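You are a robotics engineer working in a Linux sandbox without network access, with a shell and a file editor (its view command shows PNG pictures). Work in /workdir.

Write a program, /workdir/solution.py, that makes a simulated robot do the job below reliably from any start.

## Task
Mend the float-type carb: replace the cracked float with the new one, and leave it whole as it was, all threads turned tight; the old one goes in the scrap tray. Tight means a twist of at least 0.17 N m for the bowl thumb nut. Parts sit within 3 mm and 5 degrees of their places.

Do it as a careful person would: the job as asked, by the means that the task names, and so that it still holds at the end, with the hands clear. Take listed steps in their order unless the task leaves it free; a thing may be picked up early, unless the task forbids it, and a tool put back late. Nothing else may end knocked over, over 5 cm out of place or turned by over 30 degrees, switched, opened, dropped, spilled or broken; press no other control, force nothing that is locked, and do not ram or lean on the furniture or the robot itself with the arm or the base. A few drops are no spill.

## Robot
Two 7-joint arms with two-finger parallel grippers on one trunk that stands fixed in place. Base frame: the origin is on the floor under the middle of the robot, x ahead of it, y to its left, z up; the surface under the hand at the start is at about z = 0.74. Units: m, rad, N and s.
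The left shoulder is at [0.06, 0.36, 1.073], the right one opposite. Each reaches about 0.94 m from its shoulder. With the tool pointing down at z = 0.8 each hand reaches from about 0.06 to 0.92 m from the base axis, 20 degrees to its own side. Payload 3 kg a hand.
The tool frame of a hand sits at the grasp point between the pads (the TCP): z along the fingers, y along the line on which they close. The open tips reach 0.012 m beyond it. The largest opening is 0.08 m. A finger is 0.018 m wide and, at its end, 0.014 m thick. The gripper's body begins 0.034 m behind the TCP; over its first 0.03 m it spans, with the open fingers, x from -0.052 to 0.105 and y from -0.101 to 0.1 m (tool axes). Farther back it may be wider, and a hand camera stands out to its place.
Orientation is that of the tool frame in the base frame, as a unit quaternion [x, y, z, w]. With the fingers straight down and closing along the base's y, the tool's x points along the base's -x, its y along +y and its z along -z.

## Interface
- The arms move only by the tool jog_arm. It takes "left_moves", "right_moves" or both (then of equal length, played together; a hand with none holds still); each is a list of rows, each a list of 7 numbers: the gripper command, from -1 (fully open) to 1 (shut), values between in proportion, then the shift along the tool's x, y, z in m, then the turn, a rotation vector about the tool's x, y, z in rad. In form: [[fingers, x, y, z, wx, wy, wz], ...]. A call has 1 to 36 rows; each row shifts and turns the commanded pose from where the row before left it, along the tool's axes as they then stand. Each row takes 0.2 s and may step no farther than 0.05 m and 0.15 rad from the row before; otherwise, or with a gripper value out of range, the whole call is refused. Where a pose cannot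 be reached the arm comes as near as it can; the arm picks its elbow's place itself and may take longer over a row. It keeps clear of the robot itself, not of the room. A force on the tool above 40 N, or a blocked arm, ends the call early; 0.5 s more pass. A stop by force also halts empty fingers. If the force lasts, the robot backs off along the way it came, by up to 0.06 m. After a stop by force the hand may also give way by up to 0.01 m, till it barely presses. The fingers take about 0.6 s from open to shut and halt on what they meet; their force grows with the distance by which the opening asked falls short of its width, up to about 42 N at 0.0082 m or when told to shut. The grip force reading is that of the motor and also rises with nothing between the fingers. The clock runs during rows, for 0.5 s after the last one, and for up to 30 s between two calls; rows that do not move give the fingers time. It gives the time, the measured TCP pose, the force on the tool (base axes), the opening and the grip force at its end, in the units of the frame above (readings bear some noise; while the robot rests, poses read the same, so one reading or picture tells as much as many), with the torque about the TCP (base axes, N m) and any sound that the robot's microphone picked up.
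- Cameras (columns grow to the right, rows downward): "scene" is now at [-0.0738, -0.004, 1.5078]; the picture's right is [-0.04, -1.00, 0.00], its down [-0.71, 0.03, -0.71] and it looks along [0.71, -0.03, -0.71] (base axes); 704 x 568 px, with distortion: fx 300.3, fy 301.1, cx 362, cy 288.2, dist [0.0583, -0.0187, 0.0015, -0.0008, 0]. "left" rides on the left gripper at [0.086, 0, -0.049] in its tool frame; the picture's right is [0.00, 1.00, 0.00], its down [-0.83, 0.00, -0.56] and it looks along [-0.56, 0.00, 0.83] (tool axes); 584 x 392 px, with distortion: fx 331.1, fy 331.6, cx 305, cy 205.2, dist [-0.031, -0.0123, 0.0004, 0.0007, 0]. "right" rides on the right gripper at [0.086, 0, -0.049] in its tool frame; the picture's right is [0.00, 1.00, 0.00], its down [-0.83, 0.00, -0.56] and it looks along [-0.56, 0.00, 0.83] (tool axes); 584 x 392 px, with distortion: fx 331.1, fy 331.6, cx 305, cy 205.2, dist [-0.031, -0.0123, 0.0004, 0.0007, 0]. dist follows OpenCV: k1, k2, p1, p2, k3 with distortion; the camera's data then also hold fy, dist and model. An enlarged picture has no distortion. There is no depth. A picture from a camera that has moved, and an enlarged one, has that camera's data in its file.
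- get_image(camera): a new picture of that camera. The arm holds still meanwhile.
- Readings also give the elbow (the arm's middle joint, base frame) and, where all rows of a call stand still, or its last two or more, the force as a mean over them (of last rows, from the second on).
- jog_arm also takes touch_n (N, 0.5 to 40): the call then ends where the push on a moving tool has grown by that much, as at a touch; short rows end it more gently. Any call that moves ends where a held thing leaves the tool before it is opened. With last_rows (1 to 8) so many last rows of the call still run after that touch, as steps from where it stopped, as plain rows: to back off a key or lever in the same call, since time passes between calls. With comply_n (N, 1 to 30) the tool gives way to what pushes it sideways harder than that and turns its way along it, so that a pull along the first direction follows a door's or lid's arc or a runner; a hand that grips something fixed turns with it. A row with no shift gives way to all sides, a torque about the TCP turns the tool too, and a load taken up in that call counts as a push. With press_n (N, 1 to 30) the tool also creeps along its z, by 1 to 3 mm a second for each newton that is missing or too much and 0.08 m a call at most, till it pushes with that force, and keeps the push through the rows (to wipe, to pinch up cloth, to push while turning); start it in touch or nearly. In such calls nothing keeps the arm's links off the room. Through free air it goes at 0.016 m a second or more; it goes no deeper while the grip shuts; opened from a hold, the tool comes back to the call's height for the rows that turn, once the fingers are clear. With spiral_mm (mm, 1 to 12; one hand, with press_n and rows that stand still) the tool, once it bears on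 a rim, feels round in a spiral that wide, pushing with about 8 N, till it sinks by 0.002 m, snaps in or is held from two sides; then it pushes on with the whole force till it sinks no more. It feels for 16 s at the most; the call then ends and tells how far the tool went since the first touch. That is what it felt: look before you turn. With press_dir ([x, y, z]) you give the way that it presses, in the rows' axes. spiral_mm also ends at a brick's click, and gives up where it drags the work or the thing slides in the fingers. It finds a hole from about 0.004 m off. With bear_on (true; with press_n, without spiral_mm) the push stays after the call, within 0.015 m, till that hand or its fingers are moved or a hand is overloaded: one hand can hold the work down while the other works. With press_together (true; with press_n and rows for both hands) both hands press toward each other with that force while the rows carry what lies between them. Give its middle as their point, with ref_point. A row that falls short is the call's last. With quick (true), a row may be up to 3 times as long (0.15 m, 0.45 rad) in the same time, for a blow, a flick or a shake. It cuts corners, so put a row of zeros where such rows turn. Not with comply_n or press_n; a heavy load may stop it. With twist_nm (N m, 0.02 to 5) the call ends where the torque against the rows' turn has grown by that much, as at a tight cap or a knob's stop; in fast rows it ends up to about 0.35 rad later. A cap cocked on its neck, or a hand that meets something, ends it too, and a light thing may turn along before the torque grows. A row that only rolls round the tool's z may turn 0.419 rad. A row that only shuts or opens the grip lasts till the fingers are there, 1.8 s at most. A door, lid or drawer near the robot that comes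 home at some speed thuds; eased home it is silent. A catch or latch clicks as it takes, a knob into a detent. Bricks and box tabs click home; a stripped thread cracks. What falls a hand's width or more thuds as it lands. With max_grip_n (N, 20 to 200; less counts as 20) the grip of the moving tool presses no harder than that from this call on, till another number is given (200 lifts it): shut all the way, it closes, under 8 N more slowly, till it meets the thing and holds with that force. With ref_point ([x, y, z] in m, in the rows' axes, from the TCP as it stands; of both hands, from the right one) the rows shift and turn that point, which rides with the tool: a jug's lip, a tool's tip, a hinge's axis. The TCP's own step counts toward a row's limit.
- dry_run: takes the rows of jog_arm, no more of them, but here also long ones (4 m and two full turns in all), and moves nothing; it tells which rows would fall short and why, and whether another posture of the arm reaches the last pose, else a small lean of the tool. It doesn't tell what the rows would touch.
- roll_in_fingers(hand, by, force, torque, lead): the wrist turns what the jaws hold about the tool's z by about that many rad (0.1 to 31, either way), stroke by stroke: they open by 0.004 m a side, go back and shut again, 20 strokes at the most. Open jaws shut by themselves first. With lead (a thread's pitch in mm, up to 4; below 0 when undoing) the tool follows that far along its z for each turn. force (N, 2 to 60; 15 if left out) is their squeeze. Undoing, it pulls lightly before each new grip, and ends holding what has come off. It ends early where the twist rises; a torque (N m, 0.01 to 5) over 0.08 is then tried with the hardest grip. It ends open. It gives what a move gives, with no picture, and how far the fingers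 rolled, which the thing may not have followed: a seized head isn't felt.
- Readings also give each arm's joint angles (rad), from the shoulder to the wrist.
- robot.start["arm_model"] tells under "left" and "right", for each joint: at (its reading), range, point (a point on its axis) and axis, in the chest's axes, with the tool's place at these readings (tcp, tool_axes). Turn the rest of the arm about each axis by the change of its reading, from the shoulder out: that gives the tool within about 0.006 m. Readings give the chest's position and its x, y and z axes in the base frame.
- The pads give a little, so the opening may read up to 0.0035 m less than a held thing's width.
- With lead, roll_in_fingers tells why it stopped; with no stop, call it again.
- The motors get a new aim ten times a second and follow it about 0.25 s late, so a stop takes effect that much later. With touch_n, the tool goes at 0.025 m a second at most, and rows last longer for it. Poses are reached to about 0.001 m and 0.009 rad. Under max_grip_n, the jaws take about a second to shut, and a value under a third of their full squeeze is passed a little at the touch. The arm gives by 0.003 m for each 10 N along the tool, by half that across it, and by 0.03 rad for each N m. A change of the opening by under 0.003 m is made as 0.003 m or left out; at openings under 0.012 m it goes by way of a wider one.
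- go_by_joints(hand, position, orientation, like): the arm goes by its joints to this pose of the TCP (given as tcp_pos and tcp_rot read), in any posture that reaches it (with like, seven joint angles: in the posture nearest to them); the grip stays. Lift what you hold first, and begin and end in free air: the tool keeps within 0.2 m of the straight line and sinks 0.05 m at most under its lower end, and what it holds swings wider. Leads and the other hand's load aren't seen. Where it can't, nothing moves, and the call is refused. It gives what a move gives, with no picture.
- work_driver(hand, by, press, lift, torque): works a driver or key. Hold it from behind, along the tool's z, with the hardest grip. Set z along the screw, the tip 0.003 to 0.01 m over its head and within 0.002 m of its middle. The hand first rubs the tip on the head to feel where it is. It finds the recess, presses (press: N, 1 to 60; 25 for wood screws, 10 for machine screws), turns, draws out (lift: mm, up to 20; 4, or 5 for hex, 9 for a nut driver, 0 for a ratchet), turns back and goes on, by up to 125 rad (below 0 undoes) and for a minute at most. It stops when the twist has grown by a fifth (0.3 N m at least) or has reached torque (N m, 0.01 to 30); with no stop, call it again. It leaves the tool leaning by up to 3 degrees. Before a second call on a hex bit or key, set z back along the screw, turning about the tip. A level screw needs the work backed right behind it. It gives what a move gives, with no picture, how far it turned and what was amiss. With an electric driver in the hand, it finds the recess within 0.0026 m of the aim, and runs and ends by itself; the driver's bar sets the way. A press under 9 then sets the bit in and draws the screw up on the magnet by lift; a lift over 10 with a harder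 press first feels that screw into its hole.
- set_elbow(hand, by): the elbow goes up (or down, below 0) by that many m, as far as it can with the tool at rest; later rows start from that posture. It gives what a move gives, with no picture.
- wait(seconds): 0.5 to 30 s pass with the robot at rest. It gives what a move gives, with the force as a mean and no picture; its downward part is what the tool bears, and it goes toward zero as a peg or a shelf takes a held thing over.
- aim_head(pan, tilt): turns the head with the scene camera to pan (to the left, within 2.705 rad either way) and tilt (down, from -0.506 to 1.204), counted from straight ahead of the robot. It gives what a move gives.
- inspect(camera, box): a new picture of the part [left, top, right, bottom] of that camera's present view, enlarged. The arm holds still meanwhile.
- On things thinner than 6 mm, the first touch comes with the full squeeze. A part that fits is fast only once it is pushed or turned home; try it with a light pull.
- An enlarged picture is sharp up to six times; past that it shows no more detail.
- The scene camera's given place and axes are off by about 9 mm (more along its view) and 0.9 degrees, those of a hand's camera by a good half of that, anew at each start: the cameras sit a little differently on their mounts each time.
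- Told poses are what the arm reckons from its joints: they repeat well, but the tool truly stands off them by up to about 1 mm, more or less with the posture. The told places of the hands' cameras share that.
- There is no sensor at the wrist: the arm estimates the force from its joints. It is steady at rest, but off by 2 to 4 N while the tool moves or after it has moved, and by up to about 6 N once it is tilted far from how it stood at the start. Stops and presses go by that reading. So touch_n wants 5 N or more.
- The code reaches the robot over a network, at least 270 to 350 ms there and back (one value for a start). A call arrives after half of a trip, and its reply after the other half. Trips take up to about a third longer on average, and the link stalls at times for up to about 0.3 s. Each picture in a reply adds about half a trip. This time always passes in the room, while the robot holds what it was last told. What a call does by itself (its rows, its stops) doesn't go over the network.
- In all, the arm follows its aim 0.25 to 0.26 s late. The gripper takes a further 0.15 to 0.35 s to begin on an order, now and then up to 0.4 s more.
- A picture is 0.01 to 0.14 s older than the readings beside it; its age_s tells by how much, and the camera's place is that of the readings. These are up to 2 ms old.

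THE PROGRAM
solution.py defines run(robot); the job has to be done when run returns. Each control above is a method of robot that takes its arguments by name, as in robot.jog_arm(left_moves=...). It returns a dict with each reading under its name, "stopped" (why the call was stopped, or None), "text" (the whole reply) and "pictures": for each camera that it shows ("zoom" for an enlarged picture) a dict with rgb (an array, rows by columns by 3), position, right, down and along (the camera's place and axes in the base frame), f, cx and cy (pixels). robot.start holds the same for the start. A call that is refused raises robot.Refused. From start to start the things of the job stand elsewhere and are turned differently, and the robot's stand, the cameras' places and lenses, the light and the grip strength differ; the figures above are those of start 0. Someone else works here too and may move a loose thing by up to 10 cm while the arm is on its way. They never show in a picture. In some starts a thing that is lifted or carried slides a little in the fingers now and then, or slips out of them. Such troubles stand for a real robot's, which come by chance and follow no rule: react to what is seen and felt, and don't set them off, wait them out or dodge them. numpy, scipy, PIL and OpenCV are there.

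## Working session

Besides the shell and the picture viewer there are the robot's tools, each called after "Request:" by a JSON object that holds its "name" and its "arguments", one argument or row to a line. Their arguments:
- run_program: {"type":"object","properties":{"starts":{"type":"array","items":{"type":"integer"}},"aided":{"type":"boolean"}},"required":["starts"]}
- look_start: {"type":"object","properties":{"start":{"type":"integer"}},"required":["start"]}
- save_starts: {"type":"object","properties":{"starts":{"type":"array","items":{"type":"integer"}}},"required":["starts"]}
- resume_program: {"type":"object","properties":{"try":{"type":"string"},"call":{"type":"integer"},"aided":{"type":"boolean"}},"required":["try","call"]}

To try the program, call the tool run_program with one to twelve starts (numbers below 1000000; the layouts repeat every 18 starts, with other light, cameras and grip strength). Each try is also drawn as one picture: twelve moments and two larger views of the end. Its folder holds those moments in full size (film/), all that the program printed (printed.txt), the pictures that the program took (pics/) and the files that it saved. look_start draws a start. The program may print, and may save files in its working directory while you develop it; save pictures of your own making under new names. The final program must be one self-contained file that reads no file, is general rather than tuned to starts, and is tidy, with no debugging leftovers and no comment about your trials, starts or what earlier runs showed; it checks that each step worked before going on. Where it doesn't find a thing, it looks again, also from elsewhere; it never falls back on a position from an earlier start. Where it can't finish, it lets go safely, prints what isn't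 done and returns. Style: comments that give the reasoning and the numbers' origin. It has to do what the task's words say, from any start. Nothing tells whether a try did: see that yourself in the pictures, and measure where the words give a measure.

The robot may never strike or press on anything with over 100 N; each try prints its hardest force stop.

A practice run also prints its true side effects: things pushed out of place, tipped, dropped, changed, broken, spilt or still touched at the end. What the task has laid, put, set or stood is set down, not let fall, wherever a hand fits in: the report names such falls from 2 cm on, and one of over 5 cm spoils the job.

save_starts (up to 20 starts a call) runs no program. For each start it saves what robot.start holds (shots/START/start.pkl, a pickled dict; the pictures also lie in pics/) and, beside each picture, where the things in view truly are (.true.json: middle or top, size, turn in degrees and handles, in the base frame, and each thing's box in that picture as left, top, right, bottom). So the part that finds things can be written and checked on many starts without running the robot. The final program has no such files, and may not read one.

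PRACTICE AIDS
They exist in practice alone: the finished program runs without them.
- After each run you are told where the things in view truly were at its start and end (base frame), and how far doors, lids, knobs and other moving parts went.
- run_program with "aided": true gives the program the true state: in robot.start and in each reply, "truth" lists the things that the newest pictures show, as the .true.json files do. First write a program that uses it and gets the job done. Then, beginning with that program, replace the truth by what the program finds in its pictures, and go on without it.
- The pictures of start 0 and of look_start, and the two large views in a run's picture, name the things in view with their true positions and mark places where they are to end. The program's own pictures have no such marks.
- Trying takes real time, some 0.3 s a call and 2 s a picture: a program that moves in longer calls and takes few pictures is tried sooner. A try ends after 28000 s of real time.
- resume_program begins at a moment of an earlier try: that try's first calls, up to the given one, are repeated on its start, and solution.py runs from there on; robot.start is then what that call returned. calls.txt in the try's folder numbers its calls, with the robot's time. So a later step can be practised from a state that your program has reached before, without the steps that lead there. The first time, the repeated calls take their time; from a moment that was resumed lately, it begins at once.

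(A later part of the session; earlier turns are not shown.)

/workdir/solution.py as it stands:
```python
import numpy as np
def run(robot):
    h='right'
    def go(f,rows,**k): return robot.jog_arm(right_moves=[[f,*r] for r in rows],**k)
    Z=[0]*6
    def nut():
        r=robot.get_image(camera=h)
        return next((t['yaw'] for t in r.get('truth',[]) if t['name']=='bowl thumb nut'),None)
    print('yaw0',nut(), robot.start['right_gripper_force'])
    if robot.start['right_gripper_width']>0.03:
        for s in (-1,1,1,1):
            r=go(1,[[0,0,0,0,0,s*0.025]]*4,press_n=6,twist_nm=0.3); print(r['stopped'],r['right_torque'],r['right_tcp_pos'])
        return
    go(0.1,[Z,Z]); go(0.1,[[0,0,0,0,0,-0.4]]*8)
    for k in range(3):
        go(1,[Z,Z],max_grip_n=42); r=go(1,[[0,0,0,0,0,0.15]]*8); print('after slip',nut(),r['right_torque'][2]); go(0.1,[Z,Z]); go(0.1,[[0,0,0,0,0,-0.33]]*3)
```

Request:
{"name": "resume_program", "arguments": {
  "try": "039_start143",
  "call": 43,
  "aided": true
}}

```text
start 143: the program ran to its end; ended at 92 s after 18 calls; force stops 0; side effects: none; picture: runs/044_start143/film.png
truly, at the start (base frame, m): new float middle [0.646, -0.01, 0.749], turned -156.0 degrees; float bowl middle [0.72, -0.05, 0.817], turned -90.0 degrees; fiber washer middle [0.72, -0.05, 0.838], turned -90.0 degrees; bowl thumb nut middle [0.72, -0.05, 0.847], turned -90.0 degrees; scrap tray top [0.762, -0.282, 0.744], turned -102.0 degrees; head nut middle [0.64, 0.28, 0.748], turned -90.0 degrees; head nut middle [0.64, 0.33, 0.748], turned -90.0 degrees; push rod middle [0.823, 0.221, 0.801], turned -90.0 degrees; rocker arm middle [0.735, 0.245, 0.746], turned -90.0 degrees; push rod middle [0.824, 0.271, 0.801],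 turned -90.0 degrees; rocker arm middle [0.735, 0.3, 0.746], turned -90.0 degrees; head nut middle [0.64, 0.38, 0.748], turned -90.0 degrees; rocker nut middle [0.7, 0.365, 0.749], turned -90.0 degrees; washer peg middle [0.743, 0.042, 0.754], turned -116.0 degrees; push rod stand middle [0.825, 0.245, 0.758], turned -90.0 degrees; blue valve spring middle [0.76, 0.365, 0.752], turned -90.0 degrees
truly, at the end (base frame, m): new float middle [0.646, -0.01, 0.749], turned -156.0 degrees; float bowl middle [0.72, -0.05, 0.817], turned -90.0 degrees; fiber washer middle [0.72, -0.05, 0.838], turned -90.0 degrees; bowl thumb nut middle [0.72, -0.05, 0.847], turned -122.0 degrees; scrap tray top [0.762, -0.282, 0.744], turned -102.0 degrees; washer peg middle [0.743, 0.042, 0.754], turned -116.0 degrees; carburetor leaflet middle [0.947, -0.118, 0.873], turned -92.0 degrees; scrap tray middle [0.762, -0.282, 0.754], turned -102.0 degrees; push rod middle [0.823, 0.221, 0.801], turned -90.0 degrees; rocker arm middle [0.735, 0.245, 0.746], turned -90.0 degrees; push rod stand middle [0.825, 0.245, 0.758], turned -90.0 degrees; push rod middle [0.824, 0.271, 0.801], turned -90.0 degrees; head nut middle [0.64, 0.28, 0.748], turned -90.0 degrees; rocker arm middle [0.735, 0.3, 0.746], turned -90.0 degrees; head nut middle [0.64, 0.43, 0.748], turned -90.0 degrees; head nut middle [0.64, 0.33, 0.748], turned -90.0 degrees
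yaw0 -90.0 32.7
after slip -120.0 0.54
after slip -121.0 0.12
after slip -122.0 0.29
```

Request:
{"name": "resume_program", "arguments": {
  "try": "039_start152",
  "call": 43,
  "aided": true
}}

```text
start 152: the program ran to its end; ended at 96 s after 18 calls; force stops 0; side effects: none; picture: runs/045_start152/film.png
truly, at the start (base frame, m): new float middle [0.681, 0.205, 0.749], turned -74.0 degrees; float bowl middle [0.67, 0.0, 0.817], turned -90.0 degrees; fiber washer middle [0.67, 0.0, 0.838], turned -90.0 degrees; bowl thumb nut middle [0.67, 0.0, 0.847], turned -90.0 degrees; scrap tray top [0.671, -0.195, 0.744], turned -96.0 degrees; scrap tray middle [0.671, -0.195, 0.754], turned -96.0 degrees; head nut middle [0.59, 0.33, 0.748], turned -90.0 degrees; push rod middle [0.773, 0.271, 0.801], turned -90.0 degrees; head nut middle [0.59, 0.38, 0.748], turned -90.0 degrees; push rod middle [0.774, 0.321, 0.801], turned -90.0 degrees; rocker arm middle [0.685, 0.295, 0.746], turned -90.0 degrees; rocker arm middle [0.685, 0.35, 0.746], turned -90.0 degrees; head nut middle [0.59, 0.43, 0.748], turned -90.0 degrees; rocker nut middle [0.65, 0.415, 0.749], turned -90.0 degrees; washer peg middle [0.669, 0.091, 0.754], turned -103.0 degrees; push rod stand middle [0.775, 0.295, 0.758], turned -90.0 degrees
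truly, at the end (base frame, m): new float middle [0.681, 0.205, 0.749], turned -74.0 degrees; float bowl middle [0.67, 0.0, 0.817], turned -90.0 degrees; fiber washer middle [0.67, 0.0, 0.838], turned -90.0 degrees; bowl thumb nut middle [0.67, 0.0, 0.847], turned -124.0 degrees; scrap tray top [0.671, -0.195, 0.744], turned -96.0 degrees; washer peg middle [0.669, 0.091, 0.754], turned -103.0 degrees; carburetor leaflet middle [0.895, -0.019, 0.873], turned -88.0 degrees; scrap tray middle [0.671, -0.195, 0.754], turned -96.0 degrees; push rod middle [0.773, 0.271, 0.801], turned -90.0 degrees; rocker arm middle [0.685, 0.295, 0.746], turned -90.0 degrees; push rod stand middle [0.775, 0.295, 0.758], turned -90.0 degrees; push rod middle [0.774, 0.321, 0.801], turned -90.0 degrees; head nut middle [0.59, 0.33, 0.748], turned -90.0 degrees; rocker arm middle [0.685, 0.35, 0.746], turned -90.0 degrees; head nut middle [0.59, 0.48, 0.748], turned -90.0 degrees; head nut middle [0.59, 0.43, 0.748], turned -90.0 degrees
yaw0 -90.0 39.0
after slip -123.0 -0.26
after slip -123.0 -0.39
after slip -124.0 -0.03
```

Request:
{"name": "resume_program", "arguments": {
  "try": "039_start144",
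  "call": 174,
  "aided": true
}}

```text
start 144: the program ran to its end; ended at 312 s after 5 calls; force stops 0; side effects: cb float is still touched; picture: runs/046_start144/film.png
truly, at the start (base frame, m): new float middle [0.747, 0.033, 0.749], turned 102.0 degrees; float bowl middle [0.67, 0.05, 0.817], turned -90.0 degrees; fiber washer middle [0.67, 0.05, 0.838], turned -90.0 degrees; bowl thumb nut middle [0.67, 0.05, 0.847], turned -90.0 degrees; scrap tray top [0.594, -0.152, 0.744], turned -114.0 degrees; scrap tray middle [0.594, -0.152, 0.754], turned -114.0 degrees; carburetor leaflet middle [0.906, -0.104, 0.873], turned -95.0 degrees; head nut middle [0.59, 0.38, 0.748], turned -90.0 degrees; head nut middle [0.59, 0.43, 0.748], turned -90.0 degrees; rocker arm middle [0.685, 0.345, 0.746], turned -90.0 degrees; green bench tray middle [0.76, -0.515, 0.751], turned -90.0 degrees; push rod middle [0.773, 0.321, 0.801], turned -90.0 degrees
truly, at the end (base frame, m): new float middle [0.67, 0.051, 0.812], turned -95.0 degrees; float bowl middle [0.524, 0.122, 0.759], turned -90.0 degrees; fiber washer middle [0.54, 0.018, 0.742], turned -90.0 degrees; bowl thumb nut middle [0.589, 0.025, 0.747], turned 98.0 degrees; cracked float middle [0.592, -0.15, 0.753], turned -67.0 degrees; scrap tray top [0.594, -0.152, 0.744], turned -114.0 degrees; washer peg middle [0.756, 0.215, 0.754], turned -69.0 degrees; scrap tray middle [0.594, -0.152, 0.754], turned -114.0 degrees; carburetor leaflet middle [0.906, -0.104, 0.873], turned -95.0 degrees; push rod middle [0.773, 0.321, 0.801], turned -90.0 degrees; rocker arm middle [0.685, 0.345, 0.746], turned -90.0 degrees; push rod stand middle [0.775, 0.345, 0.758], turned -90.0 degrees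; push rod middle [0.774, 0.371, 0.801], turned -90.0 degrees; head nut middle [0.59, 0.38, 0.748], turned -90.0 degrees; rocker arm middle [0.685, 0.4, 0.746], turned -90.0 degrees; head nut middle [0.59, 0.48, 0.748], turned -90.0 degrees
yaw0 98.0 39.8
stopped in row 4 (right hand): the torque grew by the amount asked; the commanded pose is now the measured one [-0.3, -0.03, -0.05] [0.6697, 0.0493, 0.8409]
None [-0.34, -0.07, 0.04] [0.6696, 0.0495, 0.8339]
None [-0.12, 0.03, 0.26] [0.6697, 0.051, 0.8303]
stopped in row 4 (right hand): the torque grew by the amount asked; the commanded pose is now the measured one [-0.24, -0.05, 0.11] [0.6701, 0.051, 0.8301]
```

```bash
cd /workdir; ls; cat build.sh; cat dev/ed.py; wc -l dev/main.py; grep -n "def " dev/main.py
```

```text
build.sh
dev
hl.sh
lg.sh
lib.sh
mont.py
pics
pr.sh
rc.sh
runs
scen.sh
shots
solution.py
start0
#!/bin/bash
cat dev/main.py dev/debug.py > solution.py; python -c "import ast;ast.parse(open('solution.py').read())"
class Ed:
    def __init__(s, path='/workdir/dev/main.py'): s.path=path; s.s=open(path).read()
    def rep(s,a,b):
        assert s.s.count(a)==1, (s.s.count(a), a)
        s.s=s.s.replace(a,b)
    def all(s,a,b):
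        assert a in s.s, a
        s.s=s.s.replace(a,b)
    def between(s,a,b,new):
        assert s.s.count(a)==1, (s.s.count(a), a)
        i=s.s.index(a); j=s.s.index(b,i); s.s=s.s[:i]+new+s.s[j:]
    def __enter__(s): return s
    def __exit__(s,t,*a):
        if t is None: open(s.path,'w').write(s.s)
1669 dev/main.py
61:def ramp(value, zero, one):
66:def wrap(angle):
70:def about_z(angle):
74:def leaning(direction, angle):
79:def frame_of(axis):
84:def orientation(yaw, tilt=0.0):
89:def at(xy, z):
95:def apart(a, b):
100:def grid(centre, half, step):
105:def circle(radius, count=36):
110:def polyline(corners, step):
120:def rectangle(x0, x1, half_y, z):
130:def is_white(light, red, yellow):
134:def is_red(light, red, yellow):
138:def is_brass(light, red, yellow):
142:def is_shiny_brass(light, red, yellow):
147:def is_brown(light, red, yellow):
171:    def __post_init__(self):
181:    def upright(self):
185:    def middle(self):
189:    def base(self):
194:    def top(self):
198:    def depth(self, axis):
203:    def outline(self, eye):
229:def make_parts():
258:    def __init__(self, picture, tool=Rot.identity(), mount=np.zeros(6), wood=None):
264:    def remount(self, mount):
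270:    def local(self, points):
273:    def scale(self, point):
277:    def project(self, points):
288:    def inside(self, pixels, margin=2):
291:    def sample(self, pixels, image=None):
296:    def normals(self, points, tangents):
302:    def learn_wood(self, around):
307:    def colours(self, points):
314:def ring_mean(field, inner, outer, step):
321:def edge_field(image, blur, seen=True):
332:def ring_match(view, cells, z, radius, step):
346:def peaks(score, cells, count, spacing):
378:def fit(view, part, pos, spread, axis=UP):
388:    def placed(pose, local):
432:def best_of(sightings, least=0.55, hole_weight=0.0):
441:def guesses(view, part, around, radius, allowed):
449:def patches(view, part, around, radius, allowed):
460:def locate(view, part, poses, radius, spread):
483:def resting_poses(part, place):
489:def crossing(eyes, points):
497:def notch_direction(view, part, pos):
503:    def match(angle):
512:def plate_direction(view, carb):
516:    def match(angle):
528:def find_carbs(view, around, half):
543:def find_tray(view, around, half):
560:def bare_room(view, cells, z, step):
569:def stereo(a, b, table):
587:    def detail(image):
607:def solve_mount(sights, top):
613:    def misfit(x):
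627:def clearance(points, pos, rot, opening):
647:def finger_depth(tilt):
652:def grasp_point(part, yaw, tilt):
660:def best_release(part, axis):
677:    def __init__(self, robot, name):
694:    def pos(self):
698:    def rot(self):
702:    def yaw(self):
707:    def width(self):
711:    def joints(self):
714:    def unwrapped(self, yaw):
718:    def within_turn(self, yaw):
723:    def reaches(self, pos, rot=DOWN):
730:    def nearest(self, pos):
737:    def holds(self, part):
741:    def call(self, tool, **arguments):
749:    def moves(self, rows):
752:    def play(self, rows, **options):
757:    def route(self, pos, yaw, tilt, pace=0.04, turn=0.145):
773:    def can_go(self, pos, yaw, tilt):
776:    def go(self, pos, yaw=None, tilt=0.0, pace=0.04, **options):
782:    def feel_to(self, pos):
789:    def touch_down(self, depth, force=6):
793:    def settle(self, pos):
803:    def rise(self, z):
807:    def unwind(self):
812:    def set_opening(self, opening):
816:    def jaws(self, opening, **options):
822:    def roll(self, angle, pitch=0.0, pace=0.4, **options):
829:    def look(self, point=None, half=None):
866:    def __init__(self, robot):
883:    def travel(self, pos, yaw=0.0, tilt=0.0):
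896:    def rest(self, hand):
901:    def use(self, hand):
908:    def over(self, place):
913:    def look_from(self, pos, yaw=0.0):
924:    def seat(self, part):
927:    def on_carb(self, part):
931:    def seated(self, part):
934:    def from_tray(self, pos):
939:    def in_tray(self, pos):
942:    def floor(self, pos):
948:    def loose_parts(self, without):
951:    def on_bench(self, part):
956:    def ledges(self, part):
963:    def learn_place(self):
970:    def find_carb(self):
992:    def calibrate(self, part):
1024:    def measure_carb(self):
1040:    def key_direction(self):
1046:    def viewpoints(self, last):
1058:    def find_tray(self):
1071:    def find(self, part):
1083:    def spot_on_stud(self, part, aside):
1097:    def spot(self, part, pos, yaw):
1101:        def unhidden(cells):
1106:        def on_floor(guess):
1123:    def spot_on_top(self, part, ledge):
1128:    def identify(self, part, places, radius):
1157:    def note_pose(self, part, middle, axis):
1175:    def look_closely(self, part):
1179:    def measure(self, part):
1190:    def known_shapes(self, without):
1206:    def survey(self, around):
1223:    def obstacles(self, around, without):
1231:    def mounting_yaw(self, heading):
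1235:    def fit_to_mount(self, hand, part, yaw, tilt):
1241:    def reaches_tray(self, hand):
1244:    def tries_at(self, part):
1248:    def repeats(self, part, hand, yaw, tilt):
1251:    def choose_grasp(self, part, to_carb):
1281:    def rake(self, part):
1314:    def close_on(self, part):
1328:    def take(self, part, to_carb):
1373:    def grip_on_stud(self, part, yaw):
1383:    def take_off(self, part):
1399:    def release_point(self, part, place, yaw, tilt):
1404:    def set_down(self, part, place, yaw, tilt=0.0):
1417:    def park(self, part):
1424:        def roomy(place, yaw):
1449:    def scrap(self, part):
1464:    def put_on(self, part):
1471:        def height():
1496:    def feel_for_key(self, sunk):
1504:    def key_error(self):
1507:    def trim(self):
1515:    def comes_away(self):
1525:    def grip_anew(self, yaw, z):
1534:    def unscrew(self):
1553:    def screw_on(self):
1576:    def tighten(self):
1592:    def move(self, part, goal):
1604:    def arrived(self, part, goal):
1609:    def bring(self, part, goal):
1633:    def withdraw(self):
1651:def run(robot):
```

```bash
cd /workdir; sed -n 1,480p dev/main.py
```

```text
"""Replaces the cracked float of a float-type carb.

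The carb is bolted to the bench with its stud pointing up. On the stud sit, from below, the float (its notch over a
key), the bowl, a fibre washer and the thumb nut. The program takes them off, lays the cracked float in the scrap tray
and builds the stack up again with the new float.

Every step is the same loop (Job.bring): look where the part is, make one try at moving it, look again. So a part that
slips, lands on its side or is moved by someone needs no plan of its own: it is found and taken once more.

Units are m, rad and N, in the base frame. Figures of the robot (sizes of the hand, limits of a row, errors of the
cameras and of the force) come from its description. Sizes of the carb, its parts and the tray are measured on those
things. Their places are found anew with the cameras, and the bench's height by touch.
"""
from contextlib import suppress
from dataclasses import dataclass
from itertools import chain, cycle, islice, product
from typing import Callable, Optional

import cv2
import numpy as np
from scipy.optimize import least_squares
from scipy.spatial import KDTree
from scipy.spatial.transform import Rotation as Rot

MM = 0.001
UP = np.array([0.0, 0.0, 1.0])
DOWN = Rot.from_quat([0, 1, 0, 0])  # fingers straight down and closing along y; this is yaw 0

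# The hand.
TIP = 0.0123  # the fingertips' reach beyond the TCP
TRAVEL = 0.16  # the TCP's height over the bench on its way: the held bowl hangs 0.03 lower, the carb is 0.114 tall
TILTS = (-0.5, 0.87)  # at more lean the camera (below 0) or the gripper's body would meet the bench before the fingers
TOUCH = 8  # a push that counts as a touch: twice the 4 N by which the force of a moving tool can be off

# The carb, in heights over the bench.
STUD_TIP = 0.108
THREAD_START = 0.1065  # the foot of the nut when it rests on the first thread
KEY_TOP = 0.078
TUBE_TOP = 0.095  # the tube round the stud, which guides the float
PITCH = 0.001  # M6
PLATE = (-0.042, 0.046, 0.060, 0.006)  # its base plate: rear and front edge from the stud, half width, thickness

# A part that falls onto the carb bounces off it and may roll off the bench. So it goes straight out and in, low over
# the stud, and the hand climbs and turns only over the open bench.
OVER_STUD = STUD_TIP + 0.015  # leaves room for a part that has slid down in the fingers
IN_FRONT = np.array([-0.1, 0.0, 0.0])  # past the plate's edge by the radius of the widest part, and as much again

TRAY_SIDE, TRAY_RIM, TRAY_FLOOR = 0.098, 0.028, 0.004


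class Stuck(Exception):
    """A step that cannot be finished."""


class Dropped(Exception):
    """The held part has left the fingers."""


# ---------------------------------------------------------------- geometry

def ramp(value, zero, one):
    """A soft threshold, from 0 at one value to 1 at the other."""
    return np.clip((value - zero) / (one - zero), 0, 1)


def wrap(angle):
    return (angle + np.pi) % (2 * np.pi) - np.pi


def about_z(angle):
    return Rot.from_rotvec(np.multiply.outer(angle, UP))


def leaning(direction, angle):
    """The turn that leans the vertical by an angle toward a direction."""
    return Rot.from_rotvec(angle * np.array([-np.sin(direction), np.cos(direction), 0]))


def frame_of(axis):
    """The least turn that takes the vertical to an axis."""
    return leaning(np.arctan2(axis[1], axis[0]), np.arccos(np.clip(axis[2], -1, 1)))


def orientation(yaw, tilt=0.0):
    """The tool's orientation. It tilts about the closing line, so both fingertips stay equally high."""
    return about_z(yaw) * DOWN * Rot.from_rotvec([0, tilt, 0])


def at(xy, z):
    """The same places at a height z."""
    xy = np.asarray(xy, float)[..., :2]
    return np.concatenate([xy, np.full(xy.shape[:-1] + (1,), z)], -1)


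def apart(a, b):
    """The distance as seen from above."""
    return np.linalg.norm(np.asarray(a)[..., :2] - np.asarray(b)[..., :2], axis=-1)


def grid(centre, half, step):
    a = np.arange(-half, half + step / 2, step)
    return np.stack(np.meshgrid(centre[0] + a, centre[1] + a, indexing='ij'), -1)


def circle(radius, count=36):
    a = np.linspace(0, 2 * np.pi, count, endpoint=False)
    return radius * np.c_[np.cos(a), np.sin(a), 0 * a]


def polyline(corners, step):
    """Points along a chain of straight edges, and the edges' directions there."""
    points, tangents = [], []
    for a, b in zip(np.array(corners[:-1], float), np.array(corners[1:], float)):
        length = np.linalg.norm(b - a)
        points.append(np.linspace(a, b, int(length / step) + 2))
        tangents.append(np.tile((b - a) / length, (len(points[-1]), 1)))
    return np.concatenate(points), np.concatenate(tangents)


def rectangle(x0, x1, half_y, z):
    return [(x0, -half_y, z), (x1, -half_y, z), (x1, half_y, z), (x0, half_y, z), (x0, -half_y, z)]


# ---------------------------------------------------------------- the parts

# Colours are log ratios less those of the bench's wood in the same camera (View.colours), which cancels the camera's
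# brightness and cast. Each limit lies between a material and the nearest other one: wood is (0, 0), the washer and
# the tray are over 0.45 redder, brass is over 0.35 yellower, and the cracked float is only a little redder.

def is_white(light, red, yellow):
    return ramp(red + yellow, -0.08, -0.22) * ramp(red, 0.1, 0.0)


def is_red(light, red, yellow):
    return ramp(red, 0.25, 0.45) * ramp(yellow - red, 0.0, -0.3)


def is_brass(light, red, yellow):
    return ramp(yellow, 0.15, 0.35) * ramp(red, 0.6, 0.45)


def is_shiny_brass(light, red, yellow):
    """Brass, or its glare, which is bright and pale."""
    return np.maximum(is_brass(light, red, yellow), ramp(light, 0.2, 0.4) * ramp(yellow - red, -0.05, 0.05))


def is_brown(light, red, yellow):
    return ramp(red, 0.03, 0.1) * ramp(red, 0.4, 0.3) * ramp(yellow - red, 0.15, 0.08)


# How a corner of a profile shows in a picture: only as a silhouette, wherever it is in sight, or too weakly to use.
SMOOTH, SHARP, FAINT = 0, 1, 2


@dataclass(eq=False)
class Part:
    """A part that is round about its bore: its shape, and what is known of its place."""
    name: str
    profile: np.ndarray  # corners of the half section from foot to top: radius and height in mm, and kind
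    rings: tuple  # the circles that show best from above: radius and height in mm
    colour: Callable
    reversible: bool  # it is the same either way up
    width: float  # the opening that is read when it is held: its diameter, less what the pads give
    grip: float  # the TCP's height over its foot; the fingertips stay clear of what it stands on
    seat: float  # its foot's height over the bench when it is mounted
    guided: float  # the most of that height at which the stud or the tube still keeps it centred
    pos: Optional[np.ndarray] = None  # the middle of its foot
    heading: float = 0.0  # the direction of the side that belongs over the key; on a float, that is the notch
    disturbed: bool = False  # it may have tipped, so one look from above is not enough

    def __post_init__(self):
        self.axis = UP
        self.profile = np.array(self.profile) * [MM, MM, 1]
        self.rings = np.array(self.rings) * MM
        self.radius, self.height = self.profile[:, :2].max(0)
        self.band = self.profile[self.profile[:, 0] == self.radius, 1]  # the heights between which it is widest
        self.waist = self.band.mean()
        self.opening = self.width + 0.014  # 7 mm a side cover the error of a look and the 3 mm steps of the jaws

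    @property
    def upright(self):
        return self.axis is UP

    @property
    def middle(self):
        return self.pos + self.waist * self.axis

    @property
    def base(self):
        """The place under the middle, as low as the part reaches."""
        return self.middle - self.depth(self.axis) * UP

    @property
    def top(self):
        """The place over the middle, as high as the part reaches."""
        return self.middle + self.depth(-self.axis) * UP

    def depth(self, axis):
        """How far the part reaches below its middle when its axis points that way."""
        r, z, _ = self.profile.T
        return (r * np.hypot(*axis[:2]) - (z - self.waist) * axis[2]).max()

    def outline(self, eye):
        """Points (1.2 mm apart) and directions of the edges that an eye sees; all in the part's own frame."""
        run = np.diff(self.profile[:, :2], axis=0)
        normals = np.r_[[[0, 0]], run[:, ::-1] * [1, -1], [[0, 0]]]
        edges = []
        # A corner's circle is a silhouette where just one of its two faces is turned to the eye.
        for i, (r, z, kind) in enumerate(self.profile):
            out = circle(1, max(40, int(2 * np.pi * r / (1.2 * MM))))
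            ring = r * out + z * UP
            a, b = (((eye - ring) * (n[0] * out + n[1] * UP)).sum(1) > 0 for n in normals[i:i + 2])
            seen = ((a | b) if kind == SHARP else (a ^ b)) & (kind != FAINT)
            edges.append((ring[seen], np.cross(UP, out[seen])))
        # A cylindrical face adds the two straight flanks that the line of sight grazes.
        for (r, low, _), (out, up) in zip(self.profile, run):
            if out == 0 and up > 3 * MM:
                flank, along = polyline([(r, 0, low), (r, 0, low + up)], 1.2 * MM)
                aside = np.arccos(min(r / (np.hypot(*eye[:2]) + 1e-9), 1))
                edges += [(about_z(np.arctan2(eye[1], eye[0]) + a).apply(flank), along) for a in (-aside, aside)]
        # What lies behind the widest band is hidden by it.
        points, tangents = map(np.concatenate, zip(*edges))
        rays = eye - points
        share = (np.linspace(*(self.band + [0.5 * MM, -0.5 * MM]), 5)[:, None] - points[:, 2]) / (rays[:, 2] + 1e-9)
        hidden = ((share > 0) & (apart(points + share[..., None] * rays, [0, 0]) < self.radius - 0.5 * MM)).any(0)
        return points[~hidden], tangents[~hidden]


def make_parts():
    nut = Part('thumb nut',
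               profile=[(3.3, 0, SHARP), (6.3, 0, SHARP), (6.3, 5, FAINT), (12.1, 5, SHARP), (12.1, 14, SHARP),
                        (3.3, 14, SHARP)],
               rings=((12.1, 14), (3.3, 14)), colour=is_shiny_brass, reversible=False,
               width=0.0232, grip=0.0135, seat=0.100, guided=STUD_TIP)
    washer = Part('fibre washer',
                  profile=[(3.3, 0, SHARP), (9.8, 0, SHARP), (9.8, 4, SHARP), (3.3, 4, SHARP)],
                  rings=((9.8, 4), (3.3, 4)), colour=is_red, reversible=True,
                  width=0.0187, grip=TIP, seat=0.0965, guided=STUD_TIP)
    bowl = Part('float bowl',
                profile=[(23.7, 0, SHARP), (26.7, 0, SHARP), (26.7, 32.1, SMOOTH), (26.2, 33.8, SMOOTH),
                         (25, 35, SMOOTH), (23.3, 35.5, SMOOTH), (6, 35.5, FAINT), (6, 38, FAINT), (3.7, 38, SHARP)],
                rings=((26.4, 33), (3.7, 38)), colour=is_shiny_brass, reversible=False,
                width=0.0529, grip=0.030, seat=0.058, guided=STUD_TIP - 0.035)
    old, new = (Part(name,
                     profile=[(7, 1.7, SHARP), (8.7, 0, FAINT), (18.3, 0, SMOOTH), (20, 1.7, SMOOTH),
                              (20, 17.3, SMOOTH), (18.3, 19, SMOOTH), (8.7, 19, FAINT), (7, 17.3, SHARP)],
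                     rings=((19.5, 18), (7, 17.3)), colour=colour, reversible=True,
                     width=0.0387, grip=0.020, seat=0.062, guided=TUBE_TOP)
                for name, colour in (('cracked float', is_brown), ('new float', is_white)))
    return nut, washer, bowl, old, new


# ---------------------------------------------------------------- seeing

class View:
    """A picture with the geometry of its camera."""

    def __init__(self, picture, tool=Rot.identity(), mount=np.zeros(6), wood=None):
        self.picture, self.tool, self.wood = picture, tool, wood
        self.image = picture['rgb'].astype(np.float32)
        self.focal = np.array([picture['f'], picture.get('fy', picture['f'])])
        self.remount(mount)

    def remount(self, mount):
        """Corrects the told camera pose by a shift and a turn, both in the tool's axes."""
        told = np.array([self.picture[key] for key in ('right', 'down', 'along')]).T
        self.eye = self.picture['position'] + self.tool.apply(mount[:3])
        self.axes = Rot.from_rotvec(self.tool.apply(mount[3:])).as_matrix() @ told

    def local(self, points):
        return (points - self.eye) @ self.axes

    def scale(self, point):
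        """Pixels per metre at a point."""
        return self.focal[0] / max(self.local(point)[2], 0.03)

    def project(self, points):
        """OpenCV's lens model. Rays far outside the picture are clipped, as the distortion would fold them back in."""
        local = self.local(points)
        x, y = (np.clip(local[..., i] / np.maximum(local[..., 2], MM), -1.6, 1.6) for i in (0, 1))
        k1, k2, p1, p2, k3 = self.picture.get('dist', [0] * 5)
        rr = x * x + y * y
        k = 1 + rr * (k1 + rr * (k2 + rr * k3))
        bent = np.stack([x * k + 2 * p1 * x * y + p2 * (rr + 2 * x * x),
                         y * k + 2 * p2 * x * y + p1 * (rr + 2 * y * y)], -1)
        return bent * self.focal + [self.picture['cx'], self.picture['cy']]

    def inside(self, pixels, margin=2):
        return ((pixels > margin) & (pixels < np.array(self.image.shape[1::-1]) - 1 - margin)).all(-1)

    def sample(self, pixels, image=None):
        """The picture, or another image of its size, at a 2-D array of pixels."""
        return cv2.remap(self.image if image is None else image, pixels.astype(np.float32), None,
                         cv2.INTER_LINEAR, borderMode=cv2.BORDER_REPLICATE)

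    def normals(self, points, tangents):
        """The pixels of edge points, and the edges' normals in the picture."""
        pixels = self.project(points)
        along = self.project(points + 0.1 * MM * tangents) - pixels
        return pixels, along[:, ::-1] * [-1, 1] / (np.linalg.norm(along, axis=1, keepdims=True) + 1e-9)

    def learn_wood(self, around):
        """Most of the bench is bare, so the median colour round a place is that of its wood."""
        pixels = self.project(at(grid(around, 0.25, 0.005), around[2]))
        self.wood = np.median(np.log(self.sample(pixels) + 8)[self.inside(pixels)], axis=0)

    def colours(self, points):
        """Lightness, redness and yellowness at a 2-D array of points, against those of the bench."""
        # The 8 grey levels keep the grain of dark pixels out of the ratios.
        r, g, b = np.moveaxis(np.log(self.sample(self.project(points)) + 8) - self.wood, -1, 0)
        return (r + g + b) / 3, r - g, g - b


def ring_mean(field, inner, outer, step):
    """The mean of a map over a ring round each of its cells."""
    reach = np.linalg.norm(grid((0, 0), int(outer / step) * step, step), axis=-1)
    kernel = (reach >= inner) & (reach <= outer)
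    return cv2.filter2D(field.astype(np.float32), -1, kernel / kernel.sum(), borderType=cv2.BORDER_CONSTANT)


def edge_field(image, blur, seen=True):
    """The picture's edges as complex numbers: length up to 1, angle twice that of the edge's normal.

    Doubling the angle makes it the same whichever side is darker. All edges that are well over the grain (the median
    gradient) count alike, since a brass part on wood has far less contrast than a shadow.
    """
    first, second = np.gradient(cv2.GaussianBlur(image, (0, 0), blur), axis=(0, 1))
    power = (first ** 2 + second ** 2).sum(-1)
    return ((first + 1j * second) ** 2).sum(-1) / (power + 4 * np.median(power[seen]) + 1) * seen


def ring_match(view, cells, z, radius, step):
    """For each cell of a level grid: how well the picture's edges run along a circle round it (up to 1)."""
    pixels = view.project(at(cells, z))
    seen = view.inside(pixels)
    if not seen.any():
        return np.zeros(seen.shape)
    edge = edge_field(view.sample(pixels), 1.0, seen)
    offset = grid((0, 0), int(radius / step) + 2, 1) @ [1, 1j]
    kernel = np.maximum(0, 1 - abs(abs(offset) - radius / step))
    kernel = kernel / kernel.sum() * np.exp(2j * np.angle(offset))
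    return sum(cv2.filter2D(f(edge).astype(np.float32), -1, f(kernel), borderType=cv2.BORDER_CONSTANT)
               for f in (np.real, np.imag))


def peaks(score, cells, count, spacing):
    """The highest values of a map and their cells, at least a spacing apart."""
    score = score.copy()
    for _ in range(count):
        best = np.unravel_index(score.argmax(), score.shape)
        yield score[best], cells[best]
        score[apart(cells, cells[best]) < spacing] = -1


@dataclass
class Sighting:
    """A part's pose in one picture, with the shares of its outline, of its bore and of its face that fit there."""
    pos: np.ndarray
    axis: np.ndarray
    edges: float
    hole: float
    colour: float


# How far a fit is expected to move a part from its first pose: along x, y and z, and in lean about x and y.
FIXED = 1e-5
STANDING = (3 * MM, 3 * MM, FIXED, FIXED, FIXED)  # on a floor of known height
UPRIGHT = (3 * MM, 3 * MM, 3 * MM, FIXED, FIXED)
ON_STUD = (0.4 * MM, 0.4 * MM, MM, 0.03, 0.03)  # the play of a bore on the stud
LOOSE = (3 * MM, 3 * MM, 2 * MM, 0.1, 0.1)

# Axes all round the sphere, about 20 degrees apart: a fit bridges half of that.
AXES = [leaning(direction, np.radians(degrees)).apply(UP)
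        for degrees, count in ((0, 1), (18, 6), (40, 12), (65, 18), (90, 24), (115, 18), (140, 12), (162, 6), (180, 1))
        for direction in np.linspace(0, 2 * np.pi, count, endpoint=False)]


def fit(view, part, pos, spread, axis=UP):
    """Draws the part's outline onto the picture's edges, and tells how well it lies there."""
    frame, waist = frame_of(axis), part.waist * UP
    points, tangents = part.outline(frame.inv().apply(view.eye - pos))
    tangents, middle = frame.apply(tangents), pos + part.waist * axis
    # Lengths in the picture go in units of a pixel or of 0.45 mm, as the profiles are no truer than that.
    unit = max(1.0, 0.45 * MM * view.scale(middle))
    image = cv2.GaussianBlur(view.image, (0, 0), 0.7 * unit)
    prior = np.array(spread, float) ** -2

    def placed(pose, local):
        return middle + pose[:3] + (frame * Rot.from_rotvec([*pose[3:], 0])).apply(local - waist)

    pose, row = np.zeros(5), np.arange(len(points))
    for window in (3.0, 2.0, 1.5, 1.5):
        # Each point looks across the outline for a strong edge near by; a parabola gives its exact offset.
        pixels, normals = view.normals(placed(pose, points), tangents)
        slope = np.stack([((view.project(placed(pose + 1e-5 * e, points)) - pixels) * normals).sum(1) / (1e-5 * unit)
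                          for e in np.eye(5)], 1)
        steps = np.arange(-window - 1, window + 1.1, 0.5)
        strips = view.sample(pixels[:, None] + unit * steps[:, None] * normals[:, None], image)
        edge = np.linalg.norm(np.gradient(strips, 0.5, axis=1), axis=2)
        inner = edge[:, 1:-1]
        summit = (inner >= edge[:, :-2]) & (inner > edge[:, 2:])
        merit = summit * np.sqrt(inner) * np.exp(-0.5 * (steps[1:-1] / window) ** 2)
        best = merit.argmax(1) + 1
        before, peak, after = (edge[row, best + i] for i in (-1, 0, 1))
        offset = steps[best] + 0.25 * (before - after) / np.minimum(before - 2 * peak + after, -1e-6)
        seen = view.inside(pixels)
        trust = seen * (merit.max(1) > 0) * peak ** 2 / (peak ** 2 + 3 ** 2)  # 3 grey levels a unit are only grain
        # Least squares that shed the points on shadows and highlights. Neighbours share their errors: 9 count as one.
        change = np.zeros(5)
        for tolerance in np.geomspace(window, 0.7, 6):
            weight = trust / (1 + ((offset - slope @ change) / tolerance) ** 2) ** 2 / 9
            change = np.linalg.solve(slope.T @ (weight[:, None] * slope) + np.diag(prior),
                                     slope.T @ (weight * offset) - prior * pose)
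        pose = pose + change

    # A point fits if its edge is within a unit of the outline and runs along it, not across it.
    close = np.exp(-(offset - slope @ change) ** 4)
    found, along = pixels + unit * offset[:, None] * normals, unit * normals[:, ::-1] * [-1, 1]
    ahead, behind = view.sample(np.stack([found + 0.5 * along, found - 0.5 * along]), image)
    askew = ((ahead - behind) ** 2).sum(1)
    match = trust * close * np.maximum(peak ** 2 - askew, 0) / (peak ** 2 + askew + 1e-6)
    edges = match.sum() / max(seen.sum(), len(seen) / 2)
    hole = match[apart(points, [0, 0]) < part.profile[-1, 0] + 0.1 * MM]
    # The colour is taken on a circle between bore and rim, on the upper side.
    face = placed(pose, circle(0.7 * part.radius) + waist + 0.8 * axis[2] * (part.band[1] * UP - waist))
    shown = view.inside(view.project(face))
    colour = (part.colour(*view.colours(face[None]))[0] * shown).sum() / max(shown.sum(), 1)
    foot = placed(pose, np.zeros(3))
    return Sighting(foot, placed(pose, UP) - foot, edges, hole.mean() if len(hole) > 30 else edges, colour)


def best_of(sightings, least=0.55, hole_weight=0.0):
    """The best sighting with enough of its outline on edges, or None; wood grain alone fits under half of one.

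    The colour has to fit too. Glare bleaches a face, so the clearer the outline is, the less colour is asked for.
    """
    return max((s for s in sightings if s.edges > least and s.colour > np.interp(s.edges, [0.6, 0.72], [0.4, 0.1])),
               key=lambda s: s.edges + hole_weight * (s.hole - s.edges), default=None)


def guesses(view, part, around, radius, allowed):
    """The likeliest places for the foot of an upright part within a radius of a place, by its rings."""
    cells = grid(around, radius + part.radius, MM)
    score = np.mean([ring_match(view, cells, around[2] + height, r, MM) for r, height in part.rings], 0)
    score *= (apart(cells, around) <= radius) & allowed(cells)
    return [at(xy, around[2]) for value, xy in peaks(score, cells, 8, 0.005) if value > 0.25]


def patches(view, part, around, radius, allowed):
    """The likeliest places for a part in any pose: patches of its colour that end not far beyond its size."""
    step = part.radius / 8
    cells = grid(around, radius, step)
    points = at(cells, around[2] + part.waist)
    colour = part.colour(*view.colours(points)) * view.inside(view.project(points))
    score = (ring_mean(colour, 0, 0.8 * part.radius, step) * allowed(cells)
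             * (1 - ring_mean(colour, 1.4 * part.radius, 1.9 * part.radius, step)) ** 2)
    return [at(xy, around[2]) for value, xy in peaks(score, cells, 4, 2 * part.radius) if value > 0.3]


def locate(view, part, poses, radius, spread):
    """The part in one of these poses (foot and axis), shifted sideways by up to a radius; or None."""
    field = edge_field(view.image, max(0.7, 0.6 * MM * view.scale(poses[0][0])))
    field = np.dstack([field.real, field.imag]).astype(np.float32)
    shifts = at(grid((0, 0), radius, MM), 0).reshape(-1, 3)
    # Sliding each outline over the picture is cheap; only the ten best matches are fitted.
    found = []
    for pos, axis in poses:
        frame, middle = frame_of(axis), pos + part.waist * axis
        points, tangents = part.outline(frame.inv().apply(view.eye - pos))
        pixels, normals = view.normals(pos + frame.apply(points), frame.apply(tangents))
        doubled = (normals @ [1j, 1]) ** 2
        samples = view.sample(pixels + (view.project(middle + shifts) - view.project(middle))[:, None], field)
        score = (samples[..., 0] @ doubled.real + samples[..., 1] @ doubled.imag) / len(pixels)
        found += [(value, pos + shift, axis) for value, shift in peaks(score, shifts, 3, 0.003)]
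    sightings = [fit(view, part, pos, spread, axis) for _, pos, axis in sorted(found, key=lambda f: -f[0])[:10]]
    if spread is not LOOSE:
        return best_of(sightings, 0.45)
    # Upside down a part has nearly the same silhouette; where its bore lies tells the two apart.
    sightings += [fit(view, part, s.pos + part.height * s.axis, spread, -s.axis) for s in sightings]
    return best_of((fit(view, part, s.pos, spread, s.axis) for s in sightings), 0.45, hole_weight=0.4)
```

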